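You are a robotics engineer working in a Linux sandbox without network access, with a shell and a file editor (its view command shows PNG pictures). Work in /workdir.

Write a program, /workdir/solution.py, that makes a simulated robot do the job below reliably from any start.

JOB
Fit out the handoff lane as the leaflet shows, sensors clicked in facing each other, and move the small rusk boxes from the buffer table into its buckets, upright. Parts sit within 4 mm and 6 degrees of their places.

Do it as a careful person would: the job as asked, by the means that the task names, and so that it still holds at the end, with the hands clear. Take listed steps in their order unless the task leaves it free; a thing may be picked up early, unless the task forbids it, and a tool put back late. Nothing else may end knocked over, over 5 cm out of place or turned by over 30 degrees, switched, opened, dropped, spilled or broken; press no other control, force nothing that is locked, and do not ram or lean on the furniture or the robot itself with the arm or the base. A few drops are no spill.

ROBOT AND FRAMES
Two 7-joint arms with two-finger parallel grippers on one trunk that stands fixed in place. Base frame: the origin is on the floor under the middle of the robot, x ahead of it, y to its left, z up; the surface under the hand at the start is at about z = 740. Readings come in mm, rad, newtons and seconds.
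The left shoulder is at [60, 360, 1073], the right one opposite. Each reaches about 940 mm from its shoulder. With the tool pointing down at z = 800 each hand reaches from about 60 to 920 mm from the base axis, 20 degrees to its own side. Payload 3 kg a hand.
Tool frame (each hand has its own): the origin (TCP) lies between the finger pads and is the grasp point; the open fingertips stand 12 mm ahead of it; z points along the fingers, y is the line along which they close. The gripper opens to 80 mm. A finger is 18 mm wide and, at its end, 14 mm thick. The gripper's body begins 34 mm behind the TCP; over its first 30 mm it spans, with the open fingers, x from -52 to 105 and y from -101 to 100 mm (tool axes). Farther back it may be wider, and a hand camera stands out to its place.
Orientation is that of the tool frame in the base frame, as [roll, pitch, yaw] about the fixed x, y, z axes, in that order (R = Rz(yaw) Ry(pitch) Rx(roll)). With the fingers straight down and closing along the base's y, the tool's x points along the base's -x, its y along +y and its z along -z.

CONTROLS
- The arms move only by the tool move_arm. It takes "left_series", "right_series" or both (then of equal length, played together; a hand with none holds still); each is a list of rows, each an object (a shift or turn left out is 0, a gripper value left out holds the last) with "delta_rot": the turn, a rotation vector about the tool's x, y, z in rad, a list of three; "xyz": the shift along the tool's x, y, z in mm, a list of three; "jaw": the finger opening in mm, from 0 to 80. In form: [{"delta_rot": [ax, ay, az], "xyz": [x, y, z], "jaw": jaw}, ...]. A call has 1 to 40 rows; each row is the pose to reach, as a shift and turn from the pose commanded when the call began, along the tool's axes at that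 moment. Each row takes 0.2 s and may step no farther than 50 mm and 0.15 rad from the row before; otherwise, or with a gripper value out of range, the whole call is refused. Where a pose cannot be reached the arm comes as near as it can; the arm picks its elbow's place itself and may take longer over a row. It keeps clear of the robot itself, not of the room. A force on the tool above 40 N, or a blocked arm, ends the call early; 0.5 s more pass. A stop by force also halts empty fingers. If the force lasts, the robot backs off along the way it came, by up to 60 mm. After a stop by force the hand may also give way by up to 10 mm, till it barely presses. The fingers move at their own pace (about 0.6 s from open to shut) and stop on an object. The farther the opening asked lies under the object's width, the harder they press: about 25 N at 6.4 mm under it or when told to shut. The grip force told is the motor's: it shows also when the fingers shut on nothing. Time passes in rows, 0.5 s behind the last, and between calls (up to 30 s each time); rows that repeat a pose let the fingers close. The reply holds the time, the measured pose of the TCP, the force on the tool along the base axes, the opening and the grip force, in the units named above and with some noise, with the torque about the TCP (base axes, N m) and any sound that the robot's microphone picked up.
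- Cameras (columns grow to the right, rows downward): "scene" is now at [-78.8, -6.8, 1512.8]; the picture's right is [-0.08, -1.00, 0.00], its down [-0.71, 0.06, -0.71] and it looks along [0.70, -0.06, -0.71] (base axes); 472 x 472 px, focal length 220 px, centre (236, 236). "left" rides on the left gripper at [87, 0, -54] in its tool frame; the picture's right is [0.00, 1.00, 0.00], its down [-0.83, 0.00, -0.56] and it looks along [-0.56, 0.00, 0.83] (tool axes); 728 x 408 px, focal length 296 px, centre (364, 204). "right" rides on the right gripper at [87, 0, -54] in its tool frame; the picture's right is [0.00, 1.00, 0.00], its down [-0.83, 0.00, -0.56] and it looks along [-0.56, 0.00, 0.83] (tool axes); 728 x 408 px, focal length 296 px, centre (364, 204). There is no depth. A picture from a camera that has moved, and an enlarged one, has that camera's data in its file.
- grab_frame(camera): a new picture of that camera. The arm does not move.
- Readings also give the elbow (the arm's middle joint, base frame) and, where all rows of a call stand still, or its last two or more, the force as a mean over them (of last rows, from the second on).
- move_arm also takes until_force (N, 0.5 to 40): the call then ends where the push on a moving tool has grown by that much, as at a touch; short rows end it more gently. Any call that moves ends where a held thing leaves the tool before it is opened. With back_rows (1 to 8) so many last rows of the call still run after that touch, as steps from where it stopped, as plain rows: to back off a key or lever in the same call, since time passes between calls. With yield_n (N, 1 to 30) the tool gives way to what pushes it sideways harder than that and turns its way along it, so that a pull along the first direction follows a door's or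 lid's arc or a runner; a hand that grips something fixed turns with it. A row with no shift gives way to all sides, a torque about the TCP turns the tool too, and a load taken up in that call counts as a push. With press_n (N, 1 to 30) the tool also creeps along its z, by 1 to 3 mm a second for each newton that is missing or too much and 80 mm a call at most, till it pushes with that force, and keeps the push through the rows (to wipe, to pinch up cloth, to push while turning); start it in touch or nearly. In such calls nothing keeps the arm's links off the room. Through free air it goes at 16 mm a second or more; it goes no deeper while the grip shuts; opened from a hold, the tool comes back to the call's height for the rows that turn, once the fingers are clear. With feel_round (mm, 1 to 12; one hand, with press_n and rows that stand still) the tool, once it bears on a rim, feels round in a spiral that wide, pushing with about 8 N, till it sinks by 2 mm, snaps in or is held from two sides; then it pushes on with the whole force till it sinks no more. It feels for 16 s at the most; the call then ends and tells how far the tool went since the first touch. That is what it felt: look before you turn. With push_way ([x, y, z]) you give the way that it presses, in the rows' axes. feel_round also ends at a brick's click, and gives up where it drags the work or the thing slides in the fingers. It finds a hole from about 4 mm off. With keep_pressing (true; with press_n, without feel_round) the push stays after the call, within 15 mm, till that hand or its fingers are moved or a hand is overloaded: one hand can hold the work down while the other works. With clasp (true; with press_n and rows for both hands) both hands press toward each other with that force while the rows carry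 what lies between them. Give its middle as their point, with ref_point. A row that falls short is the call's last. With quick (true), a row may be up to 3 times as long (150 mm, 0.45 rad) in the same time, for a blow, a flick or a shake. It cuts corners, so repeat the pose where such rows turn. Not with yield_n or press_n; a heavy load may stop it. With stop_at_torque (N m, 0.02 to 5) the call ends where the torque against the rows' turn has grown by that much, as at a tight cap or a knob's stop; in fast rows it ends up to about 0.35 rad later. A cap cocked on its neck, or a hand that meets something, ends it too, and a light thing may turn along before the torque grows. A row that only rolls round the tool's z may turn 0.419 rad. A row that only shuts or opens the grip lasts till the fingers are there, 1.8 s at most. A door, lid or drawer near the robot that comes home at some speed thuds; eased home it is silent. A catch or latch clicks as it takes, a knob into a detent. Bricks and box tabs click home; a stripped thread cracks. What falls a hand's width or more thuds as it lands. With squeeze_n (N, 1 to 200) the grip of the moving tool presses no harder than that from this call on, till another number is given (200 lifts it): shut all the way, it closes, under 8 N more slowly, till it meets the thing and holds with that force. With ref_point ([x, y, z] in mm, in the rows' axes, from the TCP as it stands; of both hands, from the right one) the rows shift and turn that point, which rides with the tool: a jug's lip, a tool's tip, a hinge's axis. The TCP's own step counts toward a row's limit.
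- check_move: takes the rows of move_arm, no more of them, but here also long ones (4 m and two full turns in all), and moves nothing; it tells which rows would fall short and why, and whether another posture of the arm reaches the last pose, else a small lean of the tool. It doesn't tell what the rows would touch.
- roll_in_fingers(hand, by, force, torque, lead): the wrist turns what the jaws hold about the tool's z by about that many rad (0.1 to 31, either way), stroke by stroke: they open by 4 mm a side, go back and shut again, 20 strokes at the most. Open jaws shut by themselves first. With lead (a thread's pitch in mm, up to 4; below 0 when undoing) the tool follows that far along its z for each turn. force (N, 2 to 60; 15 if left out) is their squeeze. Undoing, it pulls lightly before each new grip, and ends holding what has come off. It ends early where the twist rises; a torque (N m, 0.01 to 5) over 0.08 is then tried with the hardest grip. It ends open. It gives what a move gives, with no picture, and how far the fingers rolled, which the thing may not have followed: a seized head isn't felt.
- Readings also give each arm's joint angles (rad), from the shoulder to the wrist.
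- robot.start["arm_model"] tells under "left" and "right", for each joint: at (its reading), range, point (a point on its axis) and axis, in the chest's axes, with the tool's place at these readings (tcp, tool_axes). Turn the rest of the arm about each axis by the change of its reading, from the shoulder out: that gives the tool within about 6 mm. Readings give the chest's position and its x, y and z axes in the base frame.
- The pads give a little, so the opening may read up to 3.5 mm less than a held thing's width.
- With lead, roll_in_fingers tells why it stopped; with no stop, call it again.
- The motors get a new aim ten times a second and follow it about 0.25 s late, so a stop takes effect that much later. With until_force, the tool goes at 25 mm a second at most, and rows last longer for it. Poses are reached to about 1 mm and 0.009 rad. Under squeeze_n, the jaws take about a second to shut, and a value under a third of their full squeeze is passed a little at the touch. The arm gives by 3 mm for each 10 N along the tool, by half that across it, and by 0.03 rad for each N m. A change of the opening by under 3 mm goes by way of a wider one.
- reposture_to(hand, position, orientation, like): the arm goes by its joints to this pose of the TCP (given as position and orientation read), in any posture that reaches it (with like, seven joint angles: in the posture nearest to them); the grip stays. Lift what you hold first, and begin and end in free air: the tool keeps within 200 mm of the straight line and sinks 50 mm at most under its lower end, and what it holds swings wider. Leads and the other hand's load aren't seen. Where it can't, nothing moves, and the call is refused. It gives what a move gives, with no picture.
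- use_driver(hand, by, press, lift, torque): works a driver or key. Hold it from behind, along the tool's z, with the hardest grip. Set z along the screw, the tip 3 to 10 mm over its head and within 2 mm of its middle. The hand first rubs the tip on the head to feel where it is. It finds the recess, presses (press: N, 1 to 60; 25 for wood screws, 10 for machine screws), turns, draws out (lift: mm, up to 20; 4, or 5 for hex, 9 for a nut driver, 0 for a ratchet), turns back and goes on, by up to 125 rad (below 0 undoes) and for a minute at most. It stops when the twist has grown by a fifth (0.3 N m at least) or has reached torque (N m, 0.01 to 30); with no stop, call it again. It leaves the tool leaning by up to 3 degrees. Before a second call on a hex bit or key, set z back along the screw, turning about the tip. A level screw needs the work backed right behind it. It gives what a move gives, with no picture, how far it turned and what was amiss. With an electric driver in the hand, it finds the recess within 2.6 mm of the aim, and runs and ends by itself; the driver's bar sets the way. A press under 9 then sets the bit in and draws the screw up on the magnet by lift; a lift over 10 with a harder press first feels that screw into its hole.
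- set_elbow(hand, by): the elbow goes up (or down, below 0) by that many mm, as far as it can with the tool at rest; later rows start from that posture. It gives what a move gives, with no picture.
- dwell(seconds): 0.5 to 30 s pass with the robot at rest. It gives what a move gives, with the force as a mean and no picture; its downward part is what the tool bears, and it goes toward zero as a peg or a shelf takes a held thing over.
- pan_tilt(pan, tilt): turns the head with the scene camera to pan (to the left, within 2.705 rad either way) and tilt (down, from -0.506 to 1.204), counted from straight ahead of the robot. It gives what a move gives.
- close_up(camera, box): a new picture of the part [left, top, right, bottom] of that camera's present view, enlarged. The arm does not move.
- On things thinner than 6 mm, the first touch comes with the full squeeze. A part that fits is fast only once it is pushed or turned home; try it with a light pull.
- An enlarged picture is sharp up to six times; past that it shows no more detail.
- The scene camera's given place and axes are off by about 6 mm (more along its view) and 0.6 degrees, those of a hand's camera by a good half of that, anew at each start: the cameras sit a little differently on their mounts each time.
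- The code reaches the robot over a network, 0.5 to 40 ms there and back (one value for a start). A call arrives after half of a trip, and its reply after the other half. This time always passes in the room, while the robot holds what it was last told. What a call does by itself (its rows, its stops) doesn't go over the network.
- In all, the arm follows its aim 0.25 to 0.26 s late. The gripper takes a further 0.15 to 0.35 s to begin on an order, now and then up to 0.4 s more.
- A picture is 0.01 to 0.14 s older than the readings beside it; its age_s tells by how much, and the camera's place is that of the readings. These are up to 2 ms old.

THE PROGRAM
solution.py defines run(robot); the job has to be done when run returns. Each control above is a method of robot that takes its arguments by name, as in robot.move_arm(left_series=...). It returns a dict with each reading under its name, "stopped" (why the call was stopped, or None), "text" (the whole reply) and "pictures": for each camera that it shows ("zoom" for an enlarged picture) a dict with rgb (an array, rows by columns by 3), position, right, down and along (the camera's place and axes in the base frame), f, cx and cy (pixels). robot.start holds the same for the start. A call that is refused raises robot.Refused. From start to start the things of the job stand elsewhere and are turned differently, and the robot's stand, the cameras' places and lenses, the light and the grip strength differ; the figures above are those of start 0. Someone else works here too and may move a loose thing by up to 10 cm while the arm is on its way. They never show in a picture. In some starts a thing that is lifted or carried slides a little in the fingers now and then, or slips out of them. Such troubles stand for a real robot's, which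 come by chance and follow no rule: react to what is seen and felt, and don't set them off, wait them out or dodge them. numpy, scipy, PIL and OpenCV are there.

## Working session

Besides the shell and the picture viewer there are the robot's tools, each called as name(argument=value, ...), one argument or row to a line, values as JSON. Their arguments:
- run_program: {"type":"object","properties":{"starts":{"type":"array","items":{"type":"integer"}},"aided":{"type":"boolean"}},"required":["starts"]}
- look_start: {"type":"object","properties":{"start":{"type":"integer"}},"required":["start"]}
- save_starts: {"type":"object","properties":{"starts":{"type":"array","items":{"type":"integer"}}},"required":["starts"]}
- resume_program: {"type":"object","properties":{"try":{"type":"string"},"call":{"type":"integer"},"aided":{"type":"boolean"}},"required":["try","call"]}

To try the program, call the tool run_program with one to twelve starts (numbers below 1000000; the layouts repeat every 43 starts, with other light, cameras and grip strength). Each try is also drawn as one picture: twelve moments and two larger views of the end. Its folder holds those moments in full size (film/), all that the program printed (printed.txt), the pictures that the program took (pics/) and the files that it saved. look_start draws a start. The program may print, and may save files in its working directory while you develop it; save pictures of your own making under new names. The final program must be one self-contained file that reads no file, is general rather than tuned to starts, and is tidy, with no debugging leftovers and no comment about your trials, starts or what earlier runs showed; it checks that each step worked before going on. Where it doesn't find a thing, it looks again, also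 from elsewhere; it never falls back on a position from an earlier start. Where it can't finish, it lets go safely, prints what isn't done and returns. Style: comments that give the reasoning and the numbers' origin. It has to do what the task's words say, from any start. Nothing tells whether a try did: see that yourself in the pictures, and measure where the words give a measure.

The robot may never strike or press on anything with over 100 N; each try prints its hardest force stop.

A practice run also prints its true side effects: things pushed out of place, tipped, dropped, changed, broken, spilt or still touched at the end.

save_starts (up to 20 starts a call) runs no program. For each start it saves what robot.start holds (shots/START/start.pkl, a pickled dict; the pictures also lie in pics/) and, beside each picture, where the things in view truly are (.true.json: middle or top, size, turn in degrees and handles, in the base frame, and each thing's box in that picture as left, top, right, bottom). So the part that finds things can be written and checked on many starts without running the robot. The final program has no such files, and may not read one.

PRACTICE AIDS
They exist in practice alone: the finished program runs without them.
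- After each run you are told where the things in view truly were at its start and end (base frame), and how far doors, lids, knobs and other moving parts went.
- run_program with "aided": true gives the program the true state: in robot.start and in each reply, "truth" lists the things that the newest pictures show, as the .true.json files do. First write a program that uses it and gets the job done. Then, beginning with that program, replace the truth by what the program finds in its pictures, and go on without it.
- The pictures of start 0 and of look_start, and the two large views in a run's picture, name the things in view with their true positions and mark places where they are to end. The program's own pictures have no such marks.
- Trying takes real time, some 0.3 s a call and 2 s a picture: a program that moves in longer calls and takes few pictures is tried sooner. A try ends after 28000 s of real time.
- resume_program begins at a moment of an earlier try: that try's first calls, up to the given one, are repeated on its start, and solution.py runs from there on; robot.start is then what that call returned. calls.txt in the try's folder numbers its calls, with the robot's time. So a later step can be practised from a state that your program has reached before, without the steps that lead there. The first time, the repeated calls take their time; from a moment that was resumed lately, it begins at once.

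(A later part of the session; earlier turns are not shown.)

```bash
cd /workdir && cat src/g_plan.py
```

```text
# --------------------------------------------------------------------------- planning

MAX_LEAN = 1.2     # farther from upright the wrist comes too near the bench
LEAST_GAP = 1.5    # between the hand's model, which is on the ample side, and anything else
WAY_OUT = 45.0     # so far back the fingers are clear of the deepest grip
DETOUR = 3.0       # the cost of one more move; a plain, roomy grip costs 1 or 2
SPARE_SPOTS = ((-290, 70), (-290, 220), (-370, -60), (-380, 330))   # bench that both arms reach

# A move without a goal only gets its part out of the way; one without a width drags it.
Move = namedtuple("Move", "cost arm part grip width goal")


class Place:
    """Where a part of some kind belongs.

    lead_in: the offset at which it goes in, to slide home once it is under the rim
    """

    def __init__(self, name, kind, at, lead_in=(0, 0, 0)):
        self.name, self.kind, self.pose, self.lead_in = name, kind, at, np.array(lead_in, float)
        self.clicks = kind in (EYE, REFLECTOR)
        self.goals = at @ kind.twins

    def nearest_goal(self, at):
        return self.goals[norm(turn_of(inv(self.goals) @ at), axis=1).argmin()]

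    def holds(self, at):
        """Whether a part at this pose is in place: within three quarters of the job's 4 mm and
        6 degrees, which leaves the rest for the error of measuring."""
        off = inv(self.nearest_goal(at)) @ at
        return (norm(apply(off, self.kind.middle) - self.kind.middle) < 3
                and norm(turn_of(off)) < np.radians(4.5))


def places_for(pattern, sensors):
    """All places, in the order of the leaflet's steps: buckets, rails, sensors, boxes from the
    machine end on."""
    places = [Place("bucket %d" % row, BUCKET, pose((x, 0, BELT))) for row, x in enumerate(ROWS, 1)]
    places += [Place(side + " rail", RAIL, pose((0, way * RAIL_Y, RAIL_Z)))
               for side, way in (("left", 1), ("right", -1))]
    places += [Place(kind.name, kind, pose((x, y, SOCKET_Z - TENON), Z * -np.sign(y) * np.pi / 2))
               for kind, (x, y) in zip(sensors, SOCKETS)]
    # Three boxes leave 3 mm of a bucket free. The outer two go in first and slide up to the
    # walls, so that all of it is left for the middle one.
    for row, (x, kinds) in enumerate(zip(ROWS, pattern), 1):
        for side, way in (("right", -1), ("left", 1), ("middle", 0)):
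            places.append(Place("%s box of row %d" % (side, row), kinds[1 - way],
                                pose((x, way * 41.5, BELT + BUCKET_FLOOR)), (0, -2 * way, 0)))
    return places


def way_out(at, tools, widths):
    """The way by which the fingers come to a part at this pose and leave it: the steepest one
    along the pads, but from a bucket's wall through the bucket's mouth."""
    ways = np.where(np.expand_dims(widths, -1) < 2 * WALL, at[..., :3, 2], Z)
    across = tools[..., :3, 1]
    return unit(ways - across * dot(ways, across)[..., None])


def tool_costs(arms, at, grips, widths, obstacles):
    """What speaks against each arm (rows) taking or leaving a part with each grip.

    Little on the bench overhangs, so the way straight up from a free pose is free as well.
    """
    tools = at @ grips
    leans, ways = lean_of(tools), way_out(at, tools, widths)
    costs = np.full((len(arms), len(tools)), np.inf)
    some = (leans < MAX_LEAN) & (abs(tools[:, 2, 1]) < 0.7) & (widths < OPEN - 4)
    costs[:, some] = [arm.strain(tools[some]) for arm in arms]
    costs += (leans / 0.7) ** 2 + (leans / 0.9) ** 6
    for width in np.unique(widths):
        some = (widths == width) & np.isfinite(costs).any(0)
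        body = hand(width + OPENING)
        gaps = body.gaps_at(tools[some], obstacles, 12)
        slanted = (ways[some, 2] < 0.999) & (gaps > LEAST_GAP)
        for back in np.linspace(15, WAY_OUT, 3):
            backed = pose(back * ways[some][slanted]) @ tools[some][slanted]
            gaps[slanted] = np.minimum(gaps[slanted], body.gaps_at(backed, obstacles, 12))
        costs[:, some] += np.where(gaps > LEAST_GAP, 3 * ramp(gaps, 12, LEAST_GAP) ** 2, np.inf)
    return costs


def grip_costs(cell, part, at, wanted=slice(None), shift=()):
    """The costs of the wanted grips for each arm, with the part at this pose."""
    grips, widths = part.kind.shifted_grips(*shift)
    costs = np.full((len(cell.arms), len(grips)), np.inf)
    costs[:, wanted] = tool_costs(cell.arms, at, grips[wanted], widths[wanted], cell.known(part))
    return costs


def repeat_costs(part, tools):
    """A tool pose costs more each time that one like it was tried at the part."""
    palms = apply(tools, [-50 * Z])[:, 0]
    return sum(2 * ramp(norm(palms - apply(tool, -50 * Z), axis=1), 40, 0) for tool in part.tried)


def taking_costs(cell, part, wanted=slice(None), shift=()):
    """The costs of taking a part where it lies. One that lies under another has to wait."""
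    costs = grip_costs(cell, part, part.pose, wanted, shift)
    lifted = part.kind.solids.moved(raised(part.pose, np.array([12, 25, 50])))
    for other in cell.parts:
        if other.loose and other is not part and lifted.gaps(other.solids, 1).min() < -4:
            costs += np.inf
    return costs + repeat_costs(part, part.pose @ part.kind.grips)


def best_move(cell, part, goals, taking, leaving, shift=()):
    """The cheapest grip and goal, given the grips' costs at the part and at each goal."""
    costs = part.kind.costs + taking + leaving
    goal, arm, grip = np.unravel_index(costs.argmin(), costs.shape)
    grips, widths = part.kind.shifted_grips(*shift)
    return Move(costs.min(), cell.arms[arm], part, grips[grip], widths[grip], goals[goal])


def spare_poses(kind, rests, obstacles):
    """Poses on the first spare spot that has room for a part, turned any way."""
    turns = pose(turn=np.outer(np.arange(8) * np.pi / 4, Z))
    for x, y in SPARE_SPOTS:
        poses = (pose((x, y, BENCH)) @ turns[:, None] @ np.array(rests)).reshape(-1, 4, 4)
        roomy = kind.solids.gaps_at(poses, obstacles.ending(BENCH + 1, np.inf), 45) > 40
        if roomy.mean() > 0.4:
            return poses[roomy]
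    raise Trouble("no room to set the %s down" % kind.name)


def falls_for(kind):
    """Heights above its place at which a part may be let go. Between two others the last box
    of the row at the machine leaves no room for the fingers; it slides down the last bit."""
    return (0, 13, 16, 19, 22) if kind in BOXES.values() else (0,)


def cheapest(moves):
    return min(moves, key=lambda move: move.cost)


def staging(cell, part, rests, leaving):
    """The best move of a part to a spare spot, at the cost of all that is to follow: one or two
    more moves, the last with these costs of leaving it in its place."""
    spots = spare_poses(part.kind, rests, cell.known(part))
    taking, onward, moves = taking_costs(cell, part), leaving.min(0), []
    there = np.array([grip_costs(cell, part, spot) for spot in spots])
    for _ in range(2):
        later = DETOUR + (part.kind.costs + there + onward).min((1, 2), keepdims=True)
        moves.append(best_move(cell, part, spots, taking, there + later))
        onward = (there + later).min(0)
    return cheapest(moves)


def setting_aside(cell, part):
    """A move that gets a part out of the way. Where no proper grip fits or is in reach, the
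    fingers take less of it, or come askew and turn it as they close."""
    for skew, axis, back in itertools.product((0, 0.2, -0.2, 0.4, -0.4), (Z, X), (0, 3)):
        shift = back, skew, axis
        move = best_move(cell, part, [None], taking_costs(cell, part, shift=shift),
                         np.zeros((1, 1, 1)), shift)
        if np.isfinite(move.cost):
            break
    return move


def dragging(cell, part):
    """A move for a part that fixed things hem in: shut fingers press on its top and drag it to
    where a grip fits. To keep off the machine they may lean, and press beside the middle."""
    kind, others, moves = part.kind, cell.known(part), [Move(np.inf, *[None] * 5)]
    fixed = cell.known(*(other for other in cell.parts if other.loose))
    if np.isfinite(tool_costs(cell.arms, part.pose, kind.grips, kind.widths, fixed)).any():
        return moves[0]
    top = pose((*part.middle[:2], part.solids.corners()[..., 2].max()))
    spots = np.vstack([0 * Z, 0.6 * kind.core.halves.min() * COMPASS[::2]])
    presses = aimed(spots[:, None, None], np.arange(24)[:, None] * np.pi / 12, np.arange(-3, 4) / 5)
    presses = presses.reshape(-1, 4, 4)
    own_costs = norm(presses[:, :3, 3], axis=1) / 10 + repeat_costs(part, top @ presses)
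    presses, shut = presses @ pose(-PAD_TIP * Z), np.zeros(len(presses))
    starting = own_costs + tool_costs(cell.arms, top, presses, shut, others)
    for slide in np.multiply.outer((8, 16, 30, 60, 100), COMPASS).reshape(-1, 3):
        steps = pose(np.outer(np.linspace(0, 1, 8), slide))
        gaps = kind.solids.gaps_at(raised(steps @ part.pose, 2), others, 1)
        if gaps.min() > min(gaps[0], 0) - 1:
            goal = steps[-1] @ part.pose
            costs = starting + tool_costs(cell.arms, steps[-1] @ top, presses, shut, others)
            costs += (kind.costs + grip_costs(cell, part, goal)).min() + norm(slide) / 50
            arm, press = np.unravel_index(costs.argmin(), costs.shape)
            grip = inv(part.pose) @ top @ presses[press]
            moves.append(Move(costs.min(), cell.arms[arm], part, grip, None, goal))
    return cheapest(moves)


def making_room(cell, part, way_in):
    """A move for when no grip serves: of the part itself if it lies too tight to be taken, else
    of the nearest other one within the hand's half length, 105 mm."""
    gaps = {other: other.solids.gaps(part.solids + way_in, 105).min()
            for other in cell.parts if other.loose}
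    if np.isfinite(taking_costs(cell, part)).any():
        del gaps[part]
    for other, means in itertools.product(sorted(gaps, key=gaps.get), (setting_aside, dragging)):
        if gaps[other] < 105 and np.isfinite((move := means(cell, other)).cost):
            return move
    part.lost = True   # it may not lie quite as it was seen to
    raise Trouble("no grip takes the %s to its place" % part.kind.name)


def plan(cell, place):
    """The next move toward filling a place. It goes there directly if one grip serves well at
    both ends; else to a spare spot, for the other hand or another grip; else it clears the way."""
    kind = place.kind
    parts = [part for part in cell.parts if part.kind is kind and part.loose]
    if not parts:
        raise Trouble("no %s to be found" % kind.name)
    # One that has fallen onto the lane comes first, before more is built round it.
    parts = [part for part in parts if within(part.middle, LANE_AREA)] or parts
    way_in = kind.solids.moved(raised(place.pose, np.arange(0, 100, 20)))
    blocking = [part for part in cell.parts if part.loose and part.solids.gaps(way_in, 2).min() < 0]
    if blocking and blocking[0].kind is not kind:
        return making_room(cell, parts[0], way_in)
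    parts = blocking[:1] or parts

    goals, leaving = [], []
    for fall in falls_for(kind):
        if fall == 0 or np.isinf(np.min(leaving[:len(kind.twins)])):
            goals += list(place.goals)
            leaving += [grip_costs(cell, parts[0], goal) + fall / 6
                        for goal in raised(place.goals, fall)]
    leaving = np.array(leaving)
    useful = np.isfinite(leaving).any((0, 1))
    move = cheapest(best_move(cell, part, goals, taking_costs(cell, part, useful), leaving)
                    for part in parts)
    for detours, rests in enumerate((kind.rests[:1], kind.rests), 1):
        if move.cost > (kind.costs + leaving).min() + 2 * DETOUR * detours:
            part = min(parts, key=lambda part: taking_costs(cell, part).min())
            move = cheapest([move, staging(cell, part, rests, leaving)])
    return move if np.isfinite(move.cost) else making_room(cell, parts[0], way_in)
```

```bash
cd /workdir && cat src/d_arm.py src/h_handle.py src/i_job.py
```

```text
# ------------------------------------------------------------------------------- arms

DOWN = pose(turn=Y * np.pi)   # fingers down, closing along y, the camera on the near side
# Link lengths, from robot.start["arm_model"]: shoulder to elbow, elbow to wrist, the wrist's
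# offset from the tool's axis and its distance behind the TCP; and the angle by which the
# forearm's axis points below the line from elbow to wrist.
UPPER_ARM, FOREARM, WRIST_OFFSET, WRIST_BACK, FOREARM_KINK = 326.6, 392.8, 88.0, 207.0, 0.212
ROW_SHIFT, ROW_TURN = 45.0, 0.135   # a tenth under what one row may step
LINK = Solids(pose(), (55, 55, 55))   # holds a piece of the forearm
SHUT = 1.5   # empty fingers read 0.3 at most, the thinnest wall 3
AIM_SHIFT, AIM_TURN = 1.0, np.radians(0.5)   # the steps in which the arm aims, along the base axes


class Trouble(Exception):
    """A step did not work; the text says how."""


def aimed(position, heading=0.0, pitch=0.0):
    """A tool pose with this heading; a pitch above 0 swings the fingers back from it."""
    return pose(position, np.multiply.outer(heading, Z)) @ DOWN @ pose(
        turn=np.multiply.outer(pitch, Y))


def lean_of(tools):
    """The angle between the fingers and straight down."""
    return np.arccos(np.clip(-tools[..., 2, 2], -1, 1))


class Arm:
    """One arm with its hand camera. `readings` is the latest reply, shared by both arms."""

    def __init__(self, robot, side, readings):
        self.robot, self.side, self.readings = robot, side, readings
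        model = robot.start["arm_model"][side]
        self.shoulder = np.add(robot.start["chest position"], model["point"][0])
        low, high = model["range"][6]
        self.mid_roll = (low + high) / 2 * (1 if side == "left" else -1)   # mirrored joints
        self.max_roll = (high - low) / 2
        # The idle hand waits high up beside its shoulder, and the other arm keeps out of there.
        self.waiting = aimed(self.shoulder + (370, 130 * np.sign(self.shoulder[1]), -10))
        self.others_room = Solids(pose(self.waiting[:3, 3] * (1, -1, 1) + 150 * Z), (130, 150, 200))
        self.lane = pose()      # the lane's frame in this arm's readings
        self.mount = CAMERA     # the camera in the tool frame
        self.gains = 1.0        # by which the camera's red, green and blue are balanced
        self.load = None        # the part that it holds
        self.held_at = 0.0      # the opening at which it gripped that part
        self.hindered = False   # whether its last move fell short

    @property
    def tool(self):
        turn = Rotation.from_euler("xyz", self.readings[self.side + "_orientation"])
        return inv(self.lane) @ pose(self.readings[self.side + "_position"], turn.as_rotvec())

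    @property
    def jaw(self):
        return self.readings[self.side + "_grip_width"]

    @property
    def force(self):
        return np.array(self.readings[self.side + "_contact_force"]) @ self.lane[:3, :3]

    @property
    def twist(self):
        """The upper arm's turn about its own axis; it is 0 while the elbow is upright."""
        return abs(self.readings[self.side + "_joint angles"][2])

    def body(self):
        """The hand and its load, in the tool frame."""
        load = self.load.kind.solids.moved(self.load.in_hand) if self.load else NOTHING
        return hand(self.jaw) + load

    def posture(self, tools):
        """Spare reach, wrist bend, wrist roll and points on the forearm (in the base frame) at
        these poses, with the elbow upright.

        The wrist lies off the tool's axis on the forearm's side, and the forearm's direction
        follows from the wrist's place; a few rounds settle the two.
        """
        tools = self.lane @ tools
        along = tools[..., :3, 2]
        flange = tools[..., :3, 3] - WRIST_BACK * along - self.shoulder
        outward = forearm = unit(flange * (1, 1, 0))
        for _ in range(5):
            offset = unit(forearm - dot(forearm, along)[..., None] * along)
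            wrist = flange - WRIST_OFFSET * offset
            span = norm(wrist, axis=-1)
            cosine = (span ** 2 + FOREARM ** 2 - UPPER_ARM ** 2) / (2 * span * FOREARM)
            dip = np.arccos(np.clip(cosine, -1, 1)) + FOREARM_KINK - np.arcsin(wrist[..., 2] / span)
            forearm = unit(wrist * (1, 1, 0)) * np.cos(dip)[..., None] - Z * np.sin(dip)[..., None]
        bend = np.arccos(dot(forearm, along)) * (dot(offset, outward) > 0.2)
        ahead = -tools[..., :3, 0]
        roll = np.arctan2(dot(np.cross(ahead, offset), along), dot(offset, ahead))
        # The elbow is at its stop at a span of 230; the flange meets the other shoulder at 190.
        apart = norm((flange + 2 * self.shoulder * Y)[..., :2], axis=-1)
        spare = np.minimum.reduce([UPPER_ARM + FOREARM - span, span - 230, apart - 210])
        links = self.shoulder + wrist - np.multiply.outer((0, 100, 200), forearm)
        return spare, bend, wrapped(roll, self.mid_roll), links

    def strain(self, tools, ease=1.0):
        """A cost for each pose: infinite near the end of reach, a straight wrist or the
        wrist's stops, and growing toward them; infinite too where the forearm would come near
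        the machine or the other hand. A smaller `ease` narrows those margins."""
        spare, bend, roll, links = self.posture(tools)
        room = LINK.gaps_at(pose(links), MACHINE.moved(self.lane) + self.others_room).min(0)
        slack = self.max_roll - abs(roll - self.mid_roll)
        cost = ramp(spare, 30, 0) + ramp(bend, 0.7, 0.3) + ramp(slack, 0.6, 0.2) + abs(roll) / 20
        margin = np.minimum.reduce([spare / 6, bend / 0.35, slack / 0.25, room / 15])
        return np.where(margin > ease, cost, np.inf)

    def coordinates(self, tool):
        """Position, heading and lean, with the heading counted the way the wrist can turn."""
        turn = tool @ inv(DOWN)
        heading = np.arctan2(turn[1, 0] - turn[0, 1], turn[0, 0] + turn[1, 1])
        lean = turn_of(pose(turn=-Z * heading) @ turn)
        outward = tool[:3, 3] - apply(inv(self.lane), self.shoulder)
        expected = np.arctan2(outward[1], outward[0]) + self.posture(tool)[2]
        return np.r_[tool[:3, 3], wrapped(heading, expected), lean[:2]]

    def path(self, start, end, step=ROW_SHIFT):
        """Rows from one pose to another, with a soft start and stop.

        Heading and lean change apart, so a part that is upright at both ends stays so.
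        """
        start, end = self.coordinates(start), self.coordinates(end)
        way = end - start
        count = int(np.ceil(max(norm(way[:3]) / step, (abs(way[3]) + norm(way[4:])) / ROW_TURN)))
        steps = np.r_[0.3, 0.7, np.ones(count - 2), 0.7, 0.3] if count > 1 else np.ones(2)
        rows = start + np.outer(np.cumsum(steps) / steps.sum(), way)
        leans = np.c_[rows[:, 4:], np.zeros(len(rows))]
        return pose(rows[:, :3], np.outer(rows[:, 3], Z)) @ pose(turn=leans) @ DOWN

    def raise_elbow(self):
        self.readings.update(self.robot.set_elbow(hand=self.side, by=150))

    def unwind(self):
        """Goes by the joints to the same tool pose in a posture like that at the start."""
        where = {key: self.readings[self.side + "_" + key] for key in ("position", "orientation")}
        like = self.robot.start[self.side + "_joint angles"]
        self.readings.update(self.robot.reposture_to(hand=self.side, like=like, **where))

    def play(self, tools, jaw=None, **options):
        """Moves through these poses; tells whether it got to the last one without a stop.

        The rows count from the measured pose, so each call takes out the last one's error.
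        """
        for first in range(0, len(tools), 40):
            start, stretch = self.tool, np.array(tools[first:first + 40])
            rows = [{"xyz": step[:3, 3].tolist(), "delta_rot": turn_of(step).tolist()}
                    for step in inv(start) @ stretch]
            if jaw is not None:
                rows[0]["jaw"] = float(np.clip(jaw, 0, OPEN))
            self.readings.update(self.robot.move_arm(**{self.side + "_series": rows}, **options))
            if self.load and self.jaw < max(SHUT, self.held_at / 2):
                # The fingers take a while to shut, so it fell some way back along the path.
                part, back = self.load, (start - self.tool)[:3, 3]
                part.pose = pose(unit(back) * min(norm(back) / 2, 100)) @ self.tool @ part.in_hand
                self.load, part.in_hand, part.lost = None, None, True
                raise Trouble("the %s has slipped out" % part.kind.name)
            if self.readings["stopped"] or norm((self.tool - stretch[-1])[:3, 3]) > 10:
                return False
        return True

    def move(self, tool, jaw=None, settle=0):
        """Moves to a pose, and rests there for `settle` rows: the wrist creeps for a moment."""
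        self.hindered = not self.play([*self.path(self.tool, tool), *[tool] * settle], jaw)
        if self.hindered:
            raise Trouble("the %s arm fell short (%s)" % (self.side, self.readings["stopped"]))

    def grip(self, jaw, **options):
        """Opens or shuts the fingers on the spot; such a row lasts till they are there."""
        self.play([self.tool], jaw, **options)

    def shift(self, legs, step, force):
        """Goes straight by a vector, or by several in turn, in rows of `step`, until a push of
        `force` at most."""
        legs = np.atleast_2d(legs)
        counts = np.ceil(norm(legs, axis=1) / step).astype(int)
        rows = np.repeat(legs / np.maximum(counts, 1)[:, None], counts, axis=0)
        return self.play(pose(rows.cumsum(0)) @ self.tool, until_force=force)

    def press(self, force, slide=0 * X, **options):
        """Presses straight down with this force, and then slides by a vector, in rows of 4."""
        tool, count = self.tool, int(np.ceil(norm(slide) / 4))
        rows = pose(np.outer(np.r_[np.zeros(5), np.linspace(0, 1, count + 1)], slide)) @ tool
        self.play(rows, press_n=force, push_way=(-tool[2, :3]).tolist(), **options)

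    def trim(self, tool, point):
        """Corrects the pose by whole steps of the aim, so that this point of the tool frame
        comes as near as it can to where `tool` puts it. Finer corrections only dither."""
        def whole(error, step):
            return np.fix(error / step + 0.4 * np.sign(error)) * step

        for _ in range(3):
            now, wanted = self.lane @ self.tool, self.lane @ tool
            turn = whole(turn_of(wanted @ inv(now)), AIM_TURN)
            turned = pose(now[:3, 3], turn) @ pose(-now[:3, 3]) @ now
            shift = whole(apply(wanted, point) - apply(turned, point), AIM_SHIFT)
            if not turn.any() and not shift[:2].any():
                break
            self.play([inv(self.lane) @ pose(shift) @ turned] * 3)

    def view(self, points=None):
        """A picture from the hand camera, enlarged about these points if any are given."""
        tool = self.tool
        camera = tool @ self.mount
        if points is None:
            picture = self.robot.grab_frame(camera=self.side)["pictures"][self.side]
        else:
            lens = View(self.robot.start["pictures"][self.side], camera)
            pixels = np.clip(lens.pixels(points), 0, lens.size)
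            # With a margin of 15 pixels; less than a fifth of the picture would gain nothing.
            share = ((np.ptp(pixels, axis=0) + 30) / lens.size).max()
            half = lens.size / 2 * np.clip(share, 0.2, 1)
            middle = np.clip((pixels.min(0) + pixels.max(0)) / 2, half, lens.size - half)
            box = np.round(np.r_[middle - half, middle + half]).astype(int).tolist()
            picture = self.robot.close_up(camera=self.side, box=box)["pictures"]["zoom"]
        return View(picture, camera, fingers(self.jaw).moved(tool), self.gains)


# ------------------------------------------------------------------ taking and setting

TOUCH = 5.0   # a push that tells a touch: ten times the force reading's noise
BOX_SQUEEZE = 18.0   # N; a full squeeze may be over 40, which cracks the rusks
GIVE = 0.5    # mm by which arm and pads together give for each newton
# How far a part may have slid in the fingers, in the tool frame; the pads keep it from
# shifting across them and from turning about any other axis than their own.
IN_HAND = np.array([3.0, 0.7, 3.0, 0.015, 0.08, 0.015])
LET_GO = (1.5, 1.5, 1.5, 0.015, 0.015, 0.02)   # how far it may then settle, in the lane's frame
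# Where a part is tried, one after the other, while it meets a rim. Chamfers and feeling round
# help all but the middle box, which has only 1.5 mm of play to each side.
RETRIES = np.outer((0, 1, -1, 2, -2), Y)


def best_opening(cell, part, tool, width):
    """The opening that leaves the fingers as far from the part as from its neighbours."""
    jaws = np.minimum(width + np.arange(OPENING, 26, 2), OPEN)
    room = [min(hand(jaw).gaps_at(tool, cell.known(part)), (jaw - width) / 2) for jaw in jaws]
    return jaws[np.argmax(room)], max(room)


def viewing_jaw(cell, tool, least):
    """Open fingers hide less of a picture, but beside the machine they may have no room."""
    return OPEN if hand(OPEN).gaps_at(tool, cell.known()) > OPENING else least


def way_up(cell, arm):
    """The legs by which the load is lifted: straight up, unless it lies partly under something,
    such as a rail, and has to be drawn out first."""
    asides = np.vstack([0 * Z] + [reach * COMPASS + 2 * Z for reach in (8, 16, 24, 32)])
    paths = np.concatenate([asides[:, None] * np.linspace(0, 1, 5)[:, None],
                            asides[:, None] + np.outer(np.arange(6, 70, 6), Z)], axis=1)
    gaps = arm.body().gaps_at(pose(paths) @ arm.tool, cell.known(), 1)
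    # It starts in touch with what it lies on; the first way that gets no tighter will do.
    return asides[np.minimum(gaps.min(1), min(gaps[0, 0], 0) - 1.5).argmax()], 20 * Z


def take(cell, move):
    """Looks at a part from just above, as it may have been moved, then grips and lifts it."""
    arm, part, grip, width = move.arm, move.part, move.grip, move.width
    tool = part.pose @ grip
    way = WAY_OUT * way_out(part.pose, tool, width)
    part.tried.append(tool)
    lookout = cell.hover(hand(OPEN), pose(way) @ tool, 10)
    cell.travel(arm, lookout, viewing_jaw(cell, lookout, width + OPENING))
    near = [other for other in cell.parts
            if other.loose and other.solids.gaps(hand(OPEN).moved(tool), 90).min() < 90]
    views = [arm.view()]
    for other in near:
        review(cell, views, [other], EVIDENT if other is part else GONE)
    if any(other.lost for other in near):
        raise Trouble("a part is not where it was")

    tool = part.pose @ grip
    jaw, room = best_opening(cell, part, tool, width)
    if room < LEAST_GAP / 2:
        raise Trouble("no room for the fingers at the %s" % part.kind.name)
    entry = pose(way) @ tool
    arm.move(raised(entry, clear_height(hand(OPEN), entry, cell.known(), 6)), jaw, settle=2)
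    arrived = arm.shift([(entry - arm.tool)[:3, 3], -way], 4, TOUCH)
    if arrived:
        arm.grip(0, squeeze_n=BOX_SQUEEZE if part.kind in BOXES.values() else 200)
    # The pads give by 3.5 mm; to get a part out of the way, any hold will do.
    least = SHUT if move.goal is None else max(width - 5, SHUT)
    if not arrived or not least < arm.jaw < width + 2.5:
        part.lost = True
        arm.grip(jaw)
        arm.shift(way, 5, 3 * TOUCH)
        raise Trouble("the fingers %s the %s" % (
            "did not close on" if arrived else "met something near", part.kind.name))
    centring = pose(-Y * (inv(arm.tool) @ tool)[1, 3])   # the closing fingers do that
    arm.load, arm.held_at, part.in_hand = part, arm.jaw, centring @ inv(arm.tool) @ part.pose
    if not arm.shift(way_up(cell, arm), 5, 3 * TOUCH):
        raise Trouble("the %s does not come up" % part.kind.name)


def drag(cell, move):
    """Feels for a part's top with shut fingers and drags it. It then has to be looked for."""
    arm, part = move.arm, move.part
    tool = part.pose @ move.grip
    part.tried.append(tool)
    cell.travel(arm, cell.hover(hand(SHUT), tool, 10), SHUT)
    part.lost = True
    if not arm.shift(((tool - arm.tool)[2, 3] - 15) * Z, 3, TOUCH):
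        arm.press(1.5 * TOUCH, (move.goal - part.pose)[:3, 3])
    arm.shift(20 * Z, 3, 4 * TOUCH)


def measure_load(cell, arm):
    """Measures how the part sits in the fingers."""
    part, kind, tool = arm.load, arm.load.kind, arm.tool
    view = arm.view(kind.solids.moved(tool @ part.in_hand).corners().reshape(-1, 3))
    # A carton gives under the pads: while held it is only as wide as their opening.
    across = abs(part.in_hand[1, :3]).round() * (kind in BOXES.values())
    scale = 1 + across * (arm.jaw / (2 * kind.core.halves[0]) - 1)
    # A wider search finds a long slide; as it is less exact, it has to be clearly better.
    near, wide = (fit(kind, tool @ part.in_hand, [view], spread, cell.known(), tool, scale)
                  for spread in (IN_HAND, IN_HAND * (3, 1, 3, 1, 3, 1)))
    at, evidence, _ = wide if wide.evidence > near.evidence + 0.05 else near
    if evidence < EVIDENT:
        raise Trouble("the %s is not in the fingers as it was" % kind.name)
    part.in_hand = inv(tool) @ at


def height_over(arm, goal):
    return (arm.tool @ arm.load.in_hand)[2, 3] - goal[2, 3]


def least_fall(cell, arm, goal):
    """How far above the goal the load must be let go, as it now sits in the fingers."""
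    falls = np.arange(max(falls_for(arm.load.kind)) + 1)
    tools = raised(goal, falls) @ inv(arm.load.in_hand)
    gaps = hand(arm.held_at + OPENING).gaps_at(tools, cell.known(), LEAST_GAP)
    if gaps.max() < 0 or np.isinf(arm.strain(tools[:1], ease=0.4)[0]):
        raise Trouble("the %s has slid too far in the fingers" % arm.load.kind.name)
    return falls[np.argmax(gaps >= gaps.max() - 0.5)]


def line_up(cell, arm, goal, offset):
    """Brings the load over a pose, measures it there, and lines it up at this offset, so low
    that it would just clear the rims if it were 5 mm off. Returns where it is to be let go."""
    part = arm.load
    ample = Solids(part.kind.solids.poses, part.kind.solids.halves + (5, 5, 0))
    entry = pose(offset) @ raised(goal, clear_height(ample, goal, cell.known(), 1.5))
    cell.travel(arm, cell.hover(arm.body(), entry @ inv(part.in_hand)))
    measure_load(cell, arm)
    end = raised(goal, least_fall(cell, arm, goal))
    arm.move(entry @ inv(part.in_hand), settle=2)
    arm.trim(entry @ inv(part.in_hand), part.in_hand[:3, 3])
    return end


def click_in(arm, goal):
    """Presses a sensor home, harder each time, until a light pull no longer lifts it."""
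    for force in (10, 20, 30):
        arm.press(force)
        arm.shift((GIVE * force + 4) * Z, 0.6, 3)
        if height_over(arm, goal) < 2:
            break


def let_go(cell, arm):
    """Opens the fingers and takes them out and up."""
    part, tool = arm.load, arm.tool
    part.pose = tool @ part.in_hand
    jaw, _ = best_opening(cell, part, tool, arm.held_at)
    arm.load = part.in_hand = None
    arm.grip(jaw)
    way = way_out(part.pose, tool, arm.held_at)
    arm.shift(way * (12 if way[2] > 0.99 else WAY_OUT), 3, 3 * TOUCH)
    arm.move(cell.hover(hand(OPEN), pose(WAY_OUT * way) @ tool, 10))
    arm.move(arm.tool, viewing_jaw(cell, arm.tool, jaw), settle=2)


def set_down(cell, arm, goal, place=None):
    """Brings the part in the hand to a pose, under a force guard, and lets go."""
    kind = arm.load.kind
    lead_in = place.lead_in if place else np.zeros(3)
    on_pins = place is not None and kind not in BOXES.values()
    for retry in RETRIES:
        end = line_up(cell, arm, goal, lead_in + retry)
        # Slowly over the rim and at the end, as a stop takes effect 0.25 s late. Under the rim
        # it slides home, and by a quarter more, so that a box is sure to reach its wall.
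        height = height_over(arm, end)
        depths = np.r_[np.arange(1.5, min(height - 1, 7), 1.5), np.arange(9, height - 2, 3.5),
                       height + np.array([-1, 0, 1])]
        slides = np.outer(ramp(depths, 8, 20), 1.25 * lead_in)
        arm.play(pose(-slides - np.outer(depths, Z)) @ arm.tool, until_force=2 * TOUCH)
        if on_pins and height_over(arm, end) > 1.5:
            arm.press(2 * TOUCH, feel_round=3)
        if place and place.clicks and height_over(arm, end) < TENON / 2:
            click_in(arm, goal)
        if height_over(arm, end) < 2.5:
            return let_go(cell, arm)
        arm.shift((height - height_over(arm, end) + 2 * TOUCH * GIVE) * Z, 3, 4 * TOUCH)
    for other in cell.parts:   # the boxes next to the place have to be measured again
        beside = other.place and kind.solids.gaps_at(goal, other.solids) < 5
        if beside and other.kind in BOXES.values():
            other.lost, other.place = True, None
    raise Trouble("the %s does not go in" % kind.name)


def check(cell, arm, part, goal):
    """Looks at a part that was just let go."""
    at, evidence, _ = fit(part.kind, goal, [arm.view()], LET_GO, cell.known(part))
    if evidence < EVIDENT:
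        part.lost = True
        raise Trouble("the %s is not where it was let go" % part.kind.name)
    part.pose = at


def empty_hand(cell, arm):
    """Puts the load down by feel, the way up that it is: on a spare spot, or where the hand is
    if it cannot get there. It then has to be looked for."""
    part, grip = arm.load, inv(arm.load.in_hand)
    up = (arm.tool @ part.in_hand)[2, :3]
    rest = max(part.kind.rests, key=lambda rest: rest[2, :3] @ up)
    try:
        spots = spare_poses(part.kind, [rest], cell.known())
        costs = tool_costs([arm], spots, grip, np.full(len(spots), arm.held_at), cell.known())
        cell.travel(arm, cell.hover(arm.body(), spots[costs.argmin()] @ grip))
    except Trouble as trouble:
        print("No spare spot reached:", trouble)
    if arm.load:
        arm.shift(-(height_over(arm, raised(rest, BENCH)) + 15) * Z, 3, TOUCH)
        let_go(cell, arm)
        part.lost = True


# ----------------------------------------------------------------------------- the job

MAX_MOVES = 60   # three for each place
PATIENCE = 6     # it gives up when the same setback has come so often


def is_filled(cell, place):
    """Whether a part is known to fill the place. A loose one that sits in it is taken to,
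    unless it is an outer box that leaves the middle one too little room."""
    for part in cell.parts:
        if (part.loose and part.kind is place.kind and place.holds(part.pose)
                and (part.pose - place.pose)[:3, 3] @ unit(place.lead_in) < 1.3):
            part.place, part.pose = place, place.nearest_goal(part.pose)
    return any(part.place is place for part in cell.parts)


def open_places(cell):
    return [place for place in cell.places if not is_filled(cell, place)]


def prepare(cell):
    """Finds the lane, reads the leaflet and maps the parts."""
    find_lane(cell)
    for arm in cell.arms:
        find_sockets(cell, arm)
        calibrate(cell, arm)
    cell.places = places_for(*read_leaflet(cell))
    cell.parts = [Part(place.kind) for place in cell.places]
    map_parts(cell)


def recover(cell):
    """Empties the hands and looks for the parts that went astray."""
    for arm in cell.arms:
        if arm.load:
            empty_hand(cell, arm)
    search(cell)


def advance(cell, place):
    """Makes one move toward filling a place."""
    move = plan(cell, place)
    (take if move.width else drag)(cell, move)
    if move.goal is None or move.width is None:
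        recover(cell)
    else:
        set_down(cell, move.arm, move.goal, place if place.holds(move.goal) else None)
        check(cell, move.arm, move.part, move.goal)


def inspect(cell):
    """Looks over the lane from both sides and measures all that is in it again."""
    views = [cell.look((x, 0, 830), 230, heading).view()
             for x, heading in ((-70, 0), (60, 0), (0, 1.4), (0, -1.4))]
    review(cell, views, cell.parts)
    search(cell)


def work(cell):
    """Fills the first open place, again and again, until an inspection finds none open."""
    if not cell.places:
        prepare(cell)
    recover(cell)
    for _ in range(MAX_MOVES):
        if not open_places(cell):
            inspect(cell)
        if not open_places(cell):
            return
        advance(cell, open_places(cell)[0])


def run(robot):
    cell, setbacks = Cell(robot), Counter()
    while max(setbacks.values(), default=0) < PATIENCE:
        try:
            work(cell)
            break
        except Exception as trouble:   # a refused call or an unreadable picture counts too
            print("Setback:", trouble)
            setbacks[str(trouble)[:40]] += 1
    for arm in cell.arms:
        try:
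            if arm.load:
                empty_hand(cell, arm)
            cell.park(arm)
        except (Trouble, robot.Refused) as trouble:
            print("The %s hand is not parked: %s" % (arm.side, trouble))
    undone = [place.name for place in open_places(cell)] if cell.places else ["all of it"]
    print("Not done: " + ", ".join(undone) if undone else "The lane is fitted out and filled.")
```

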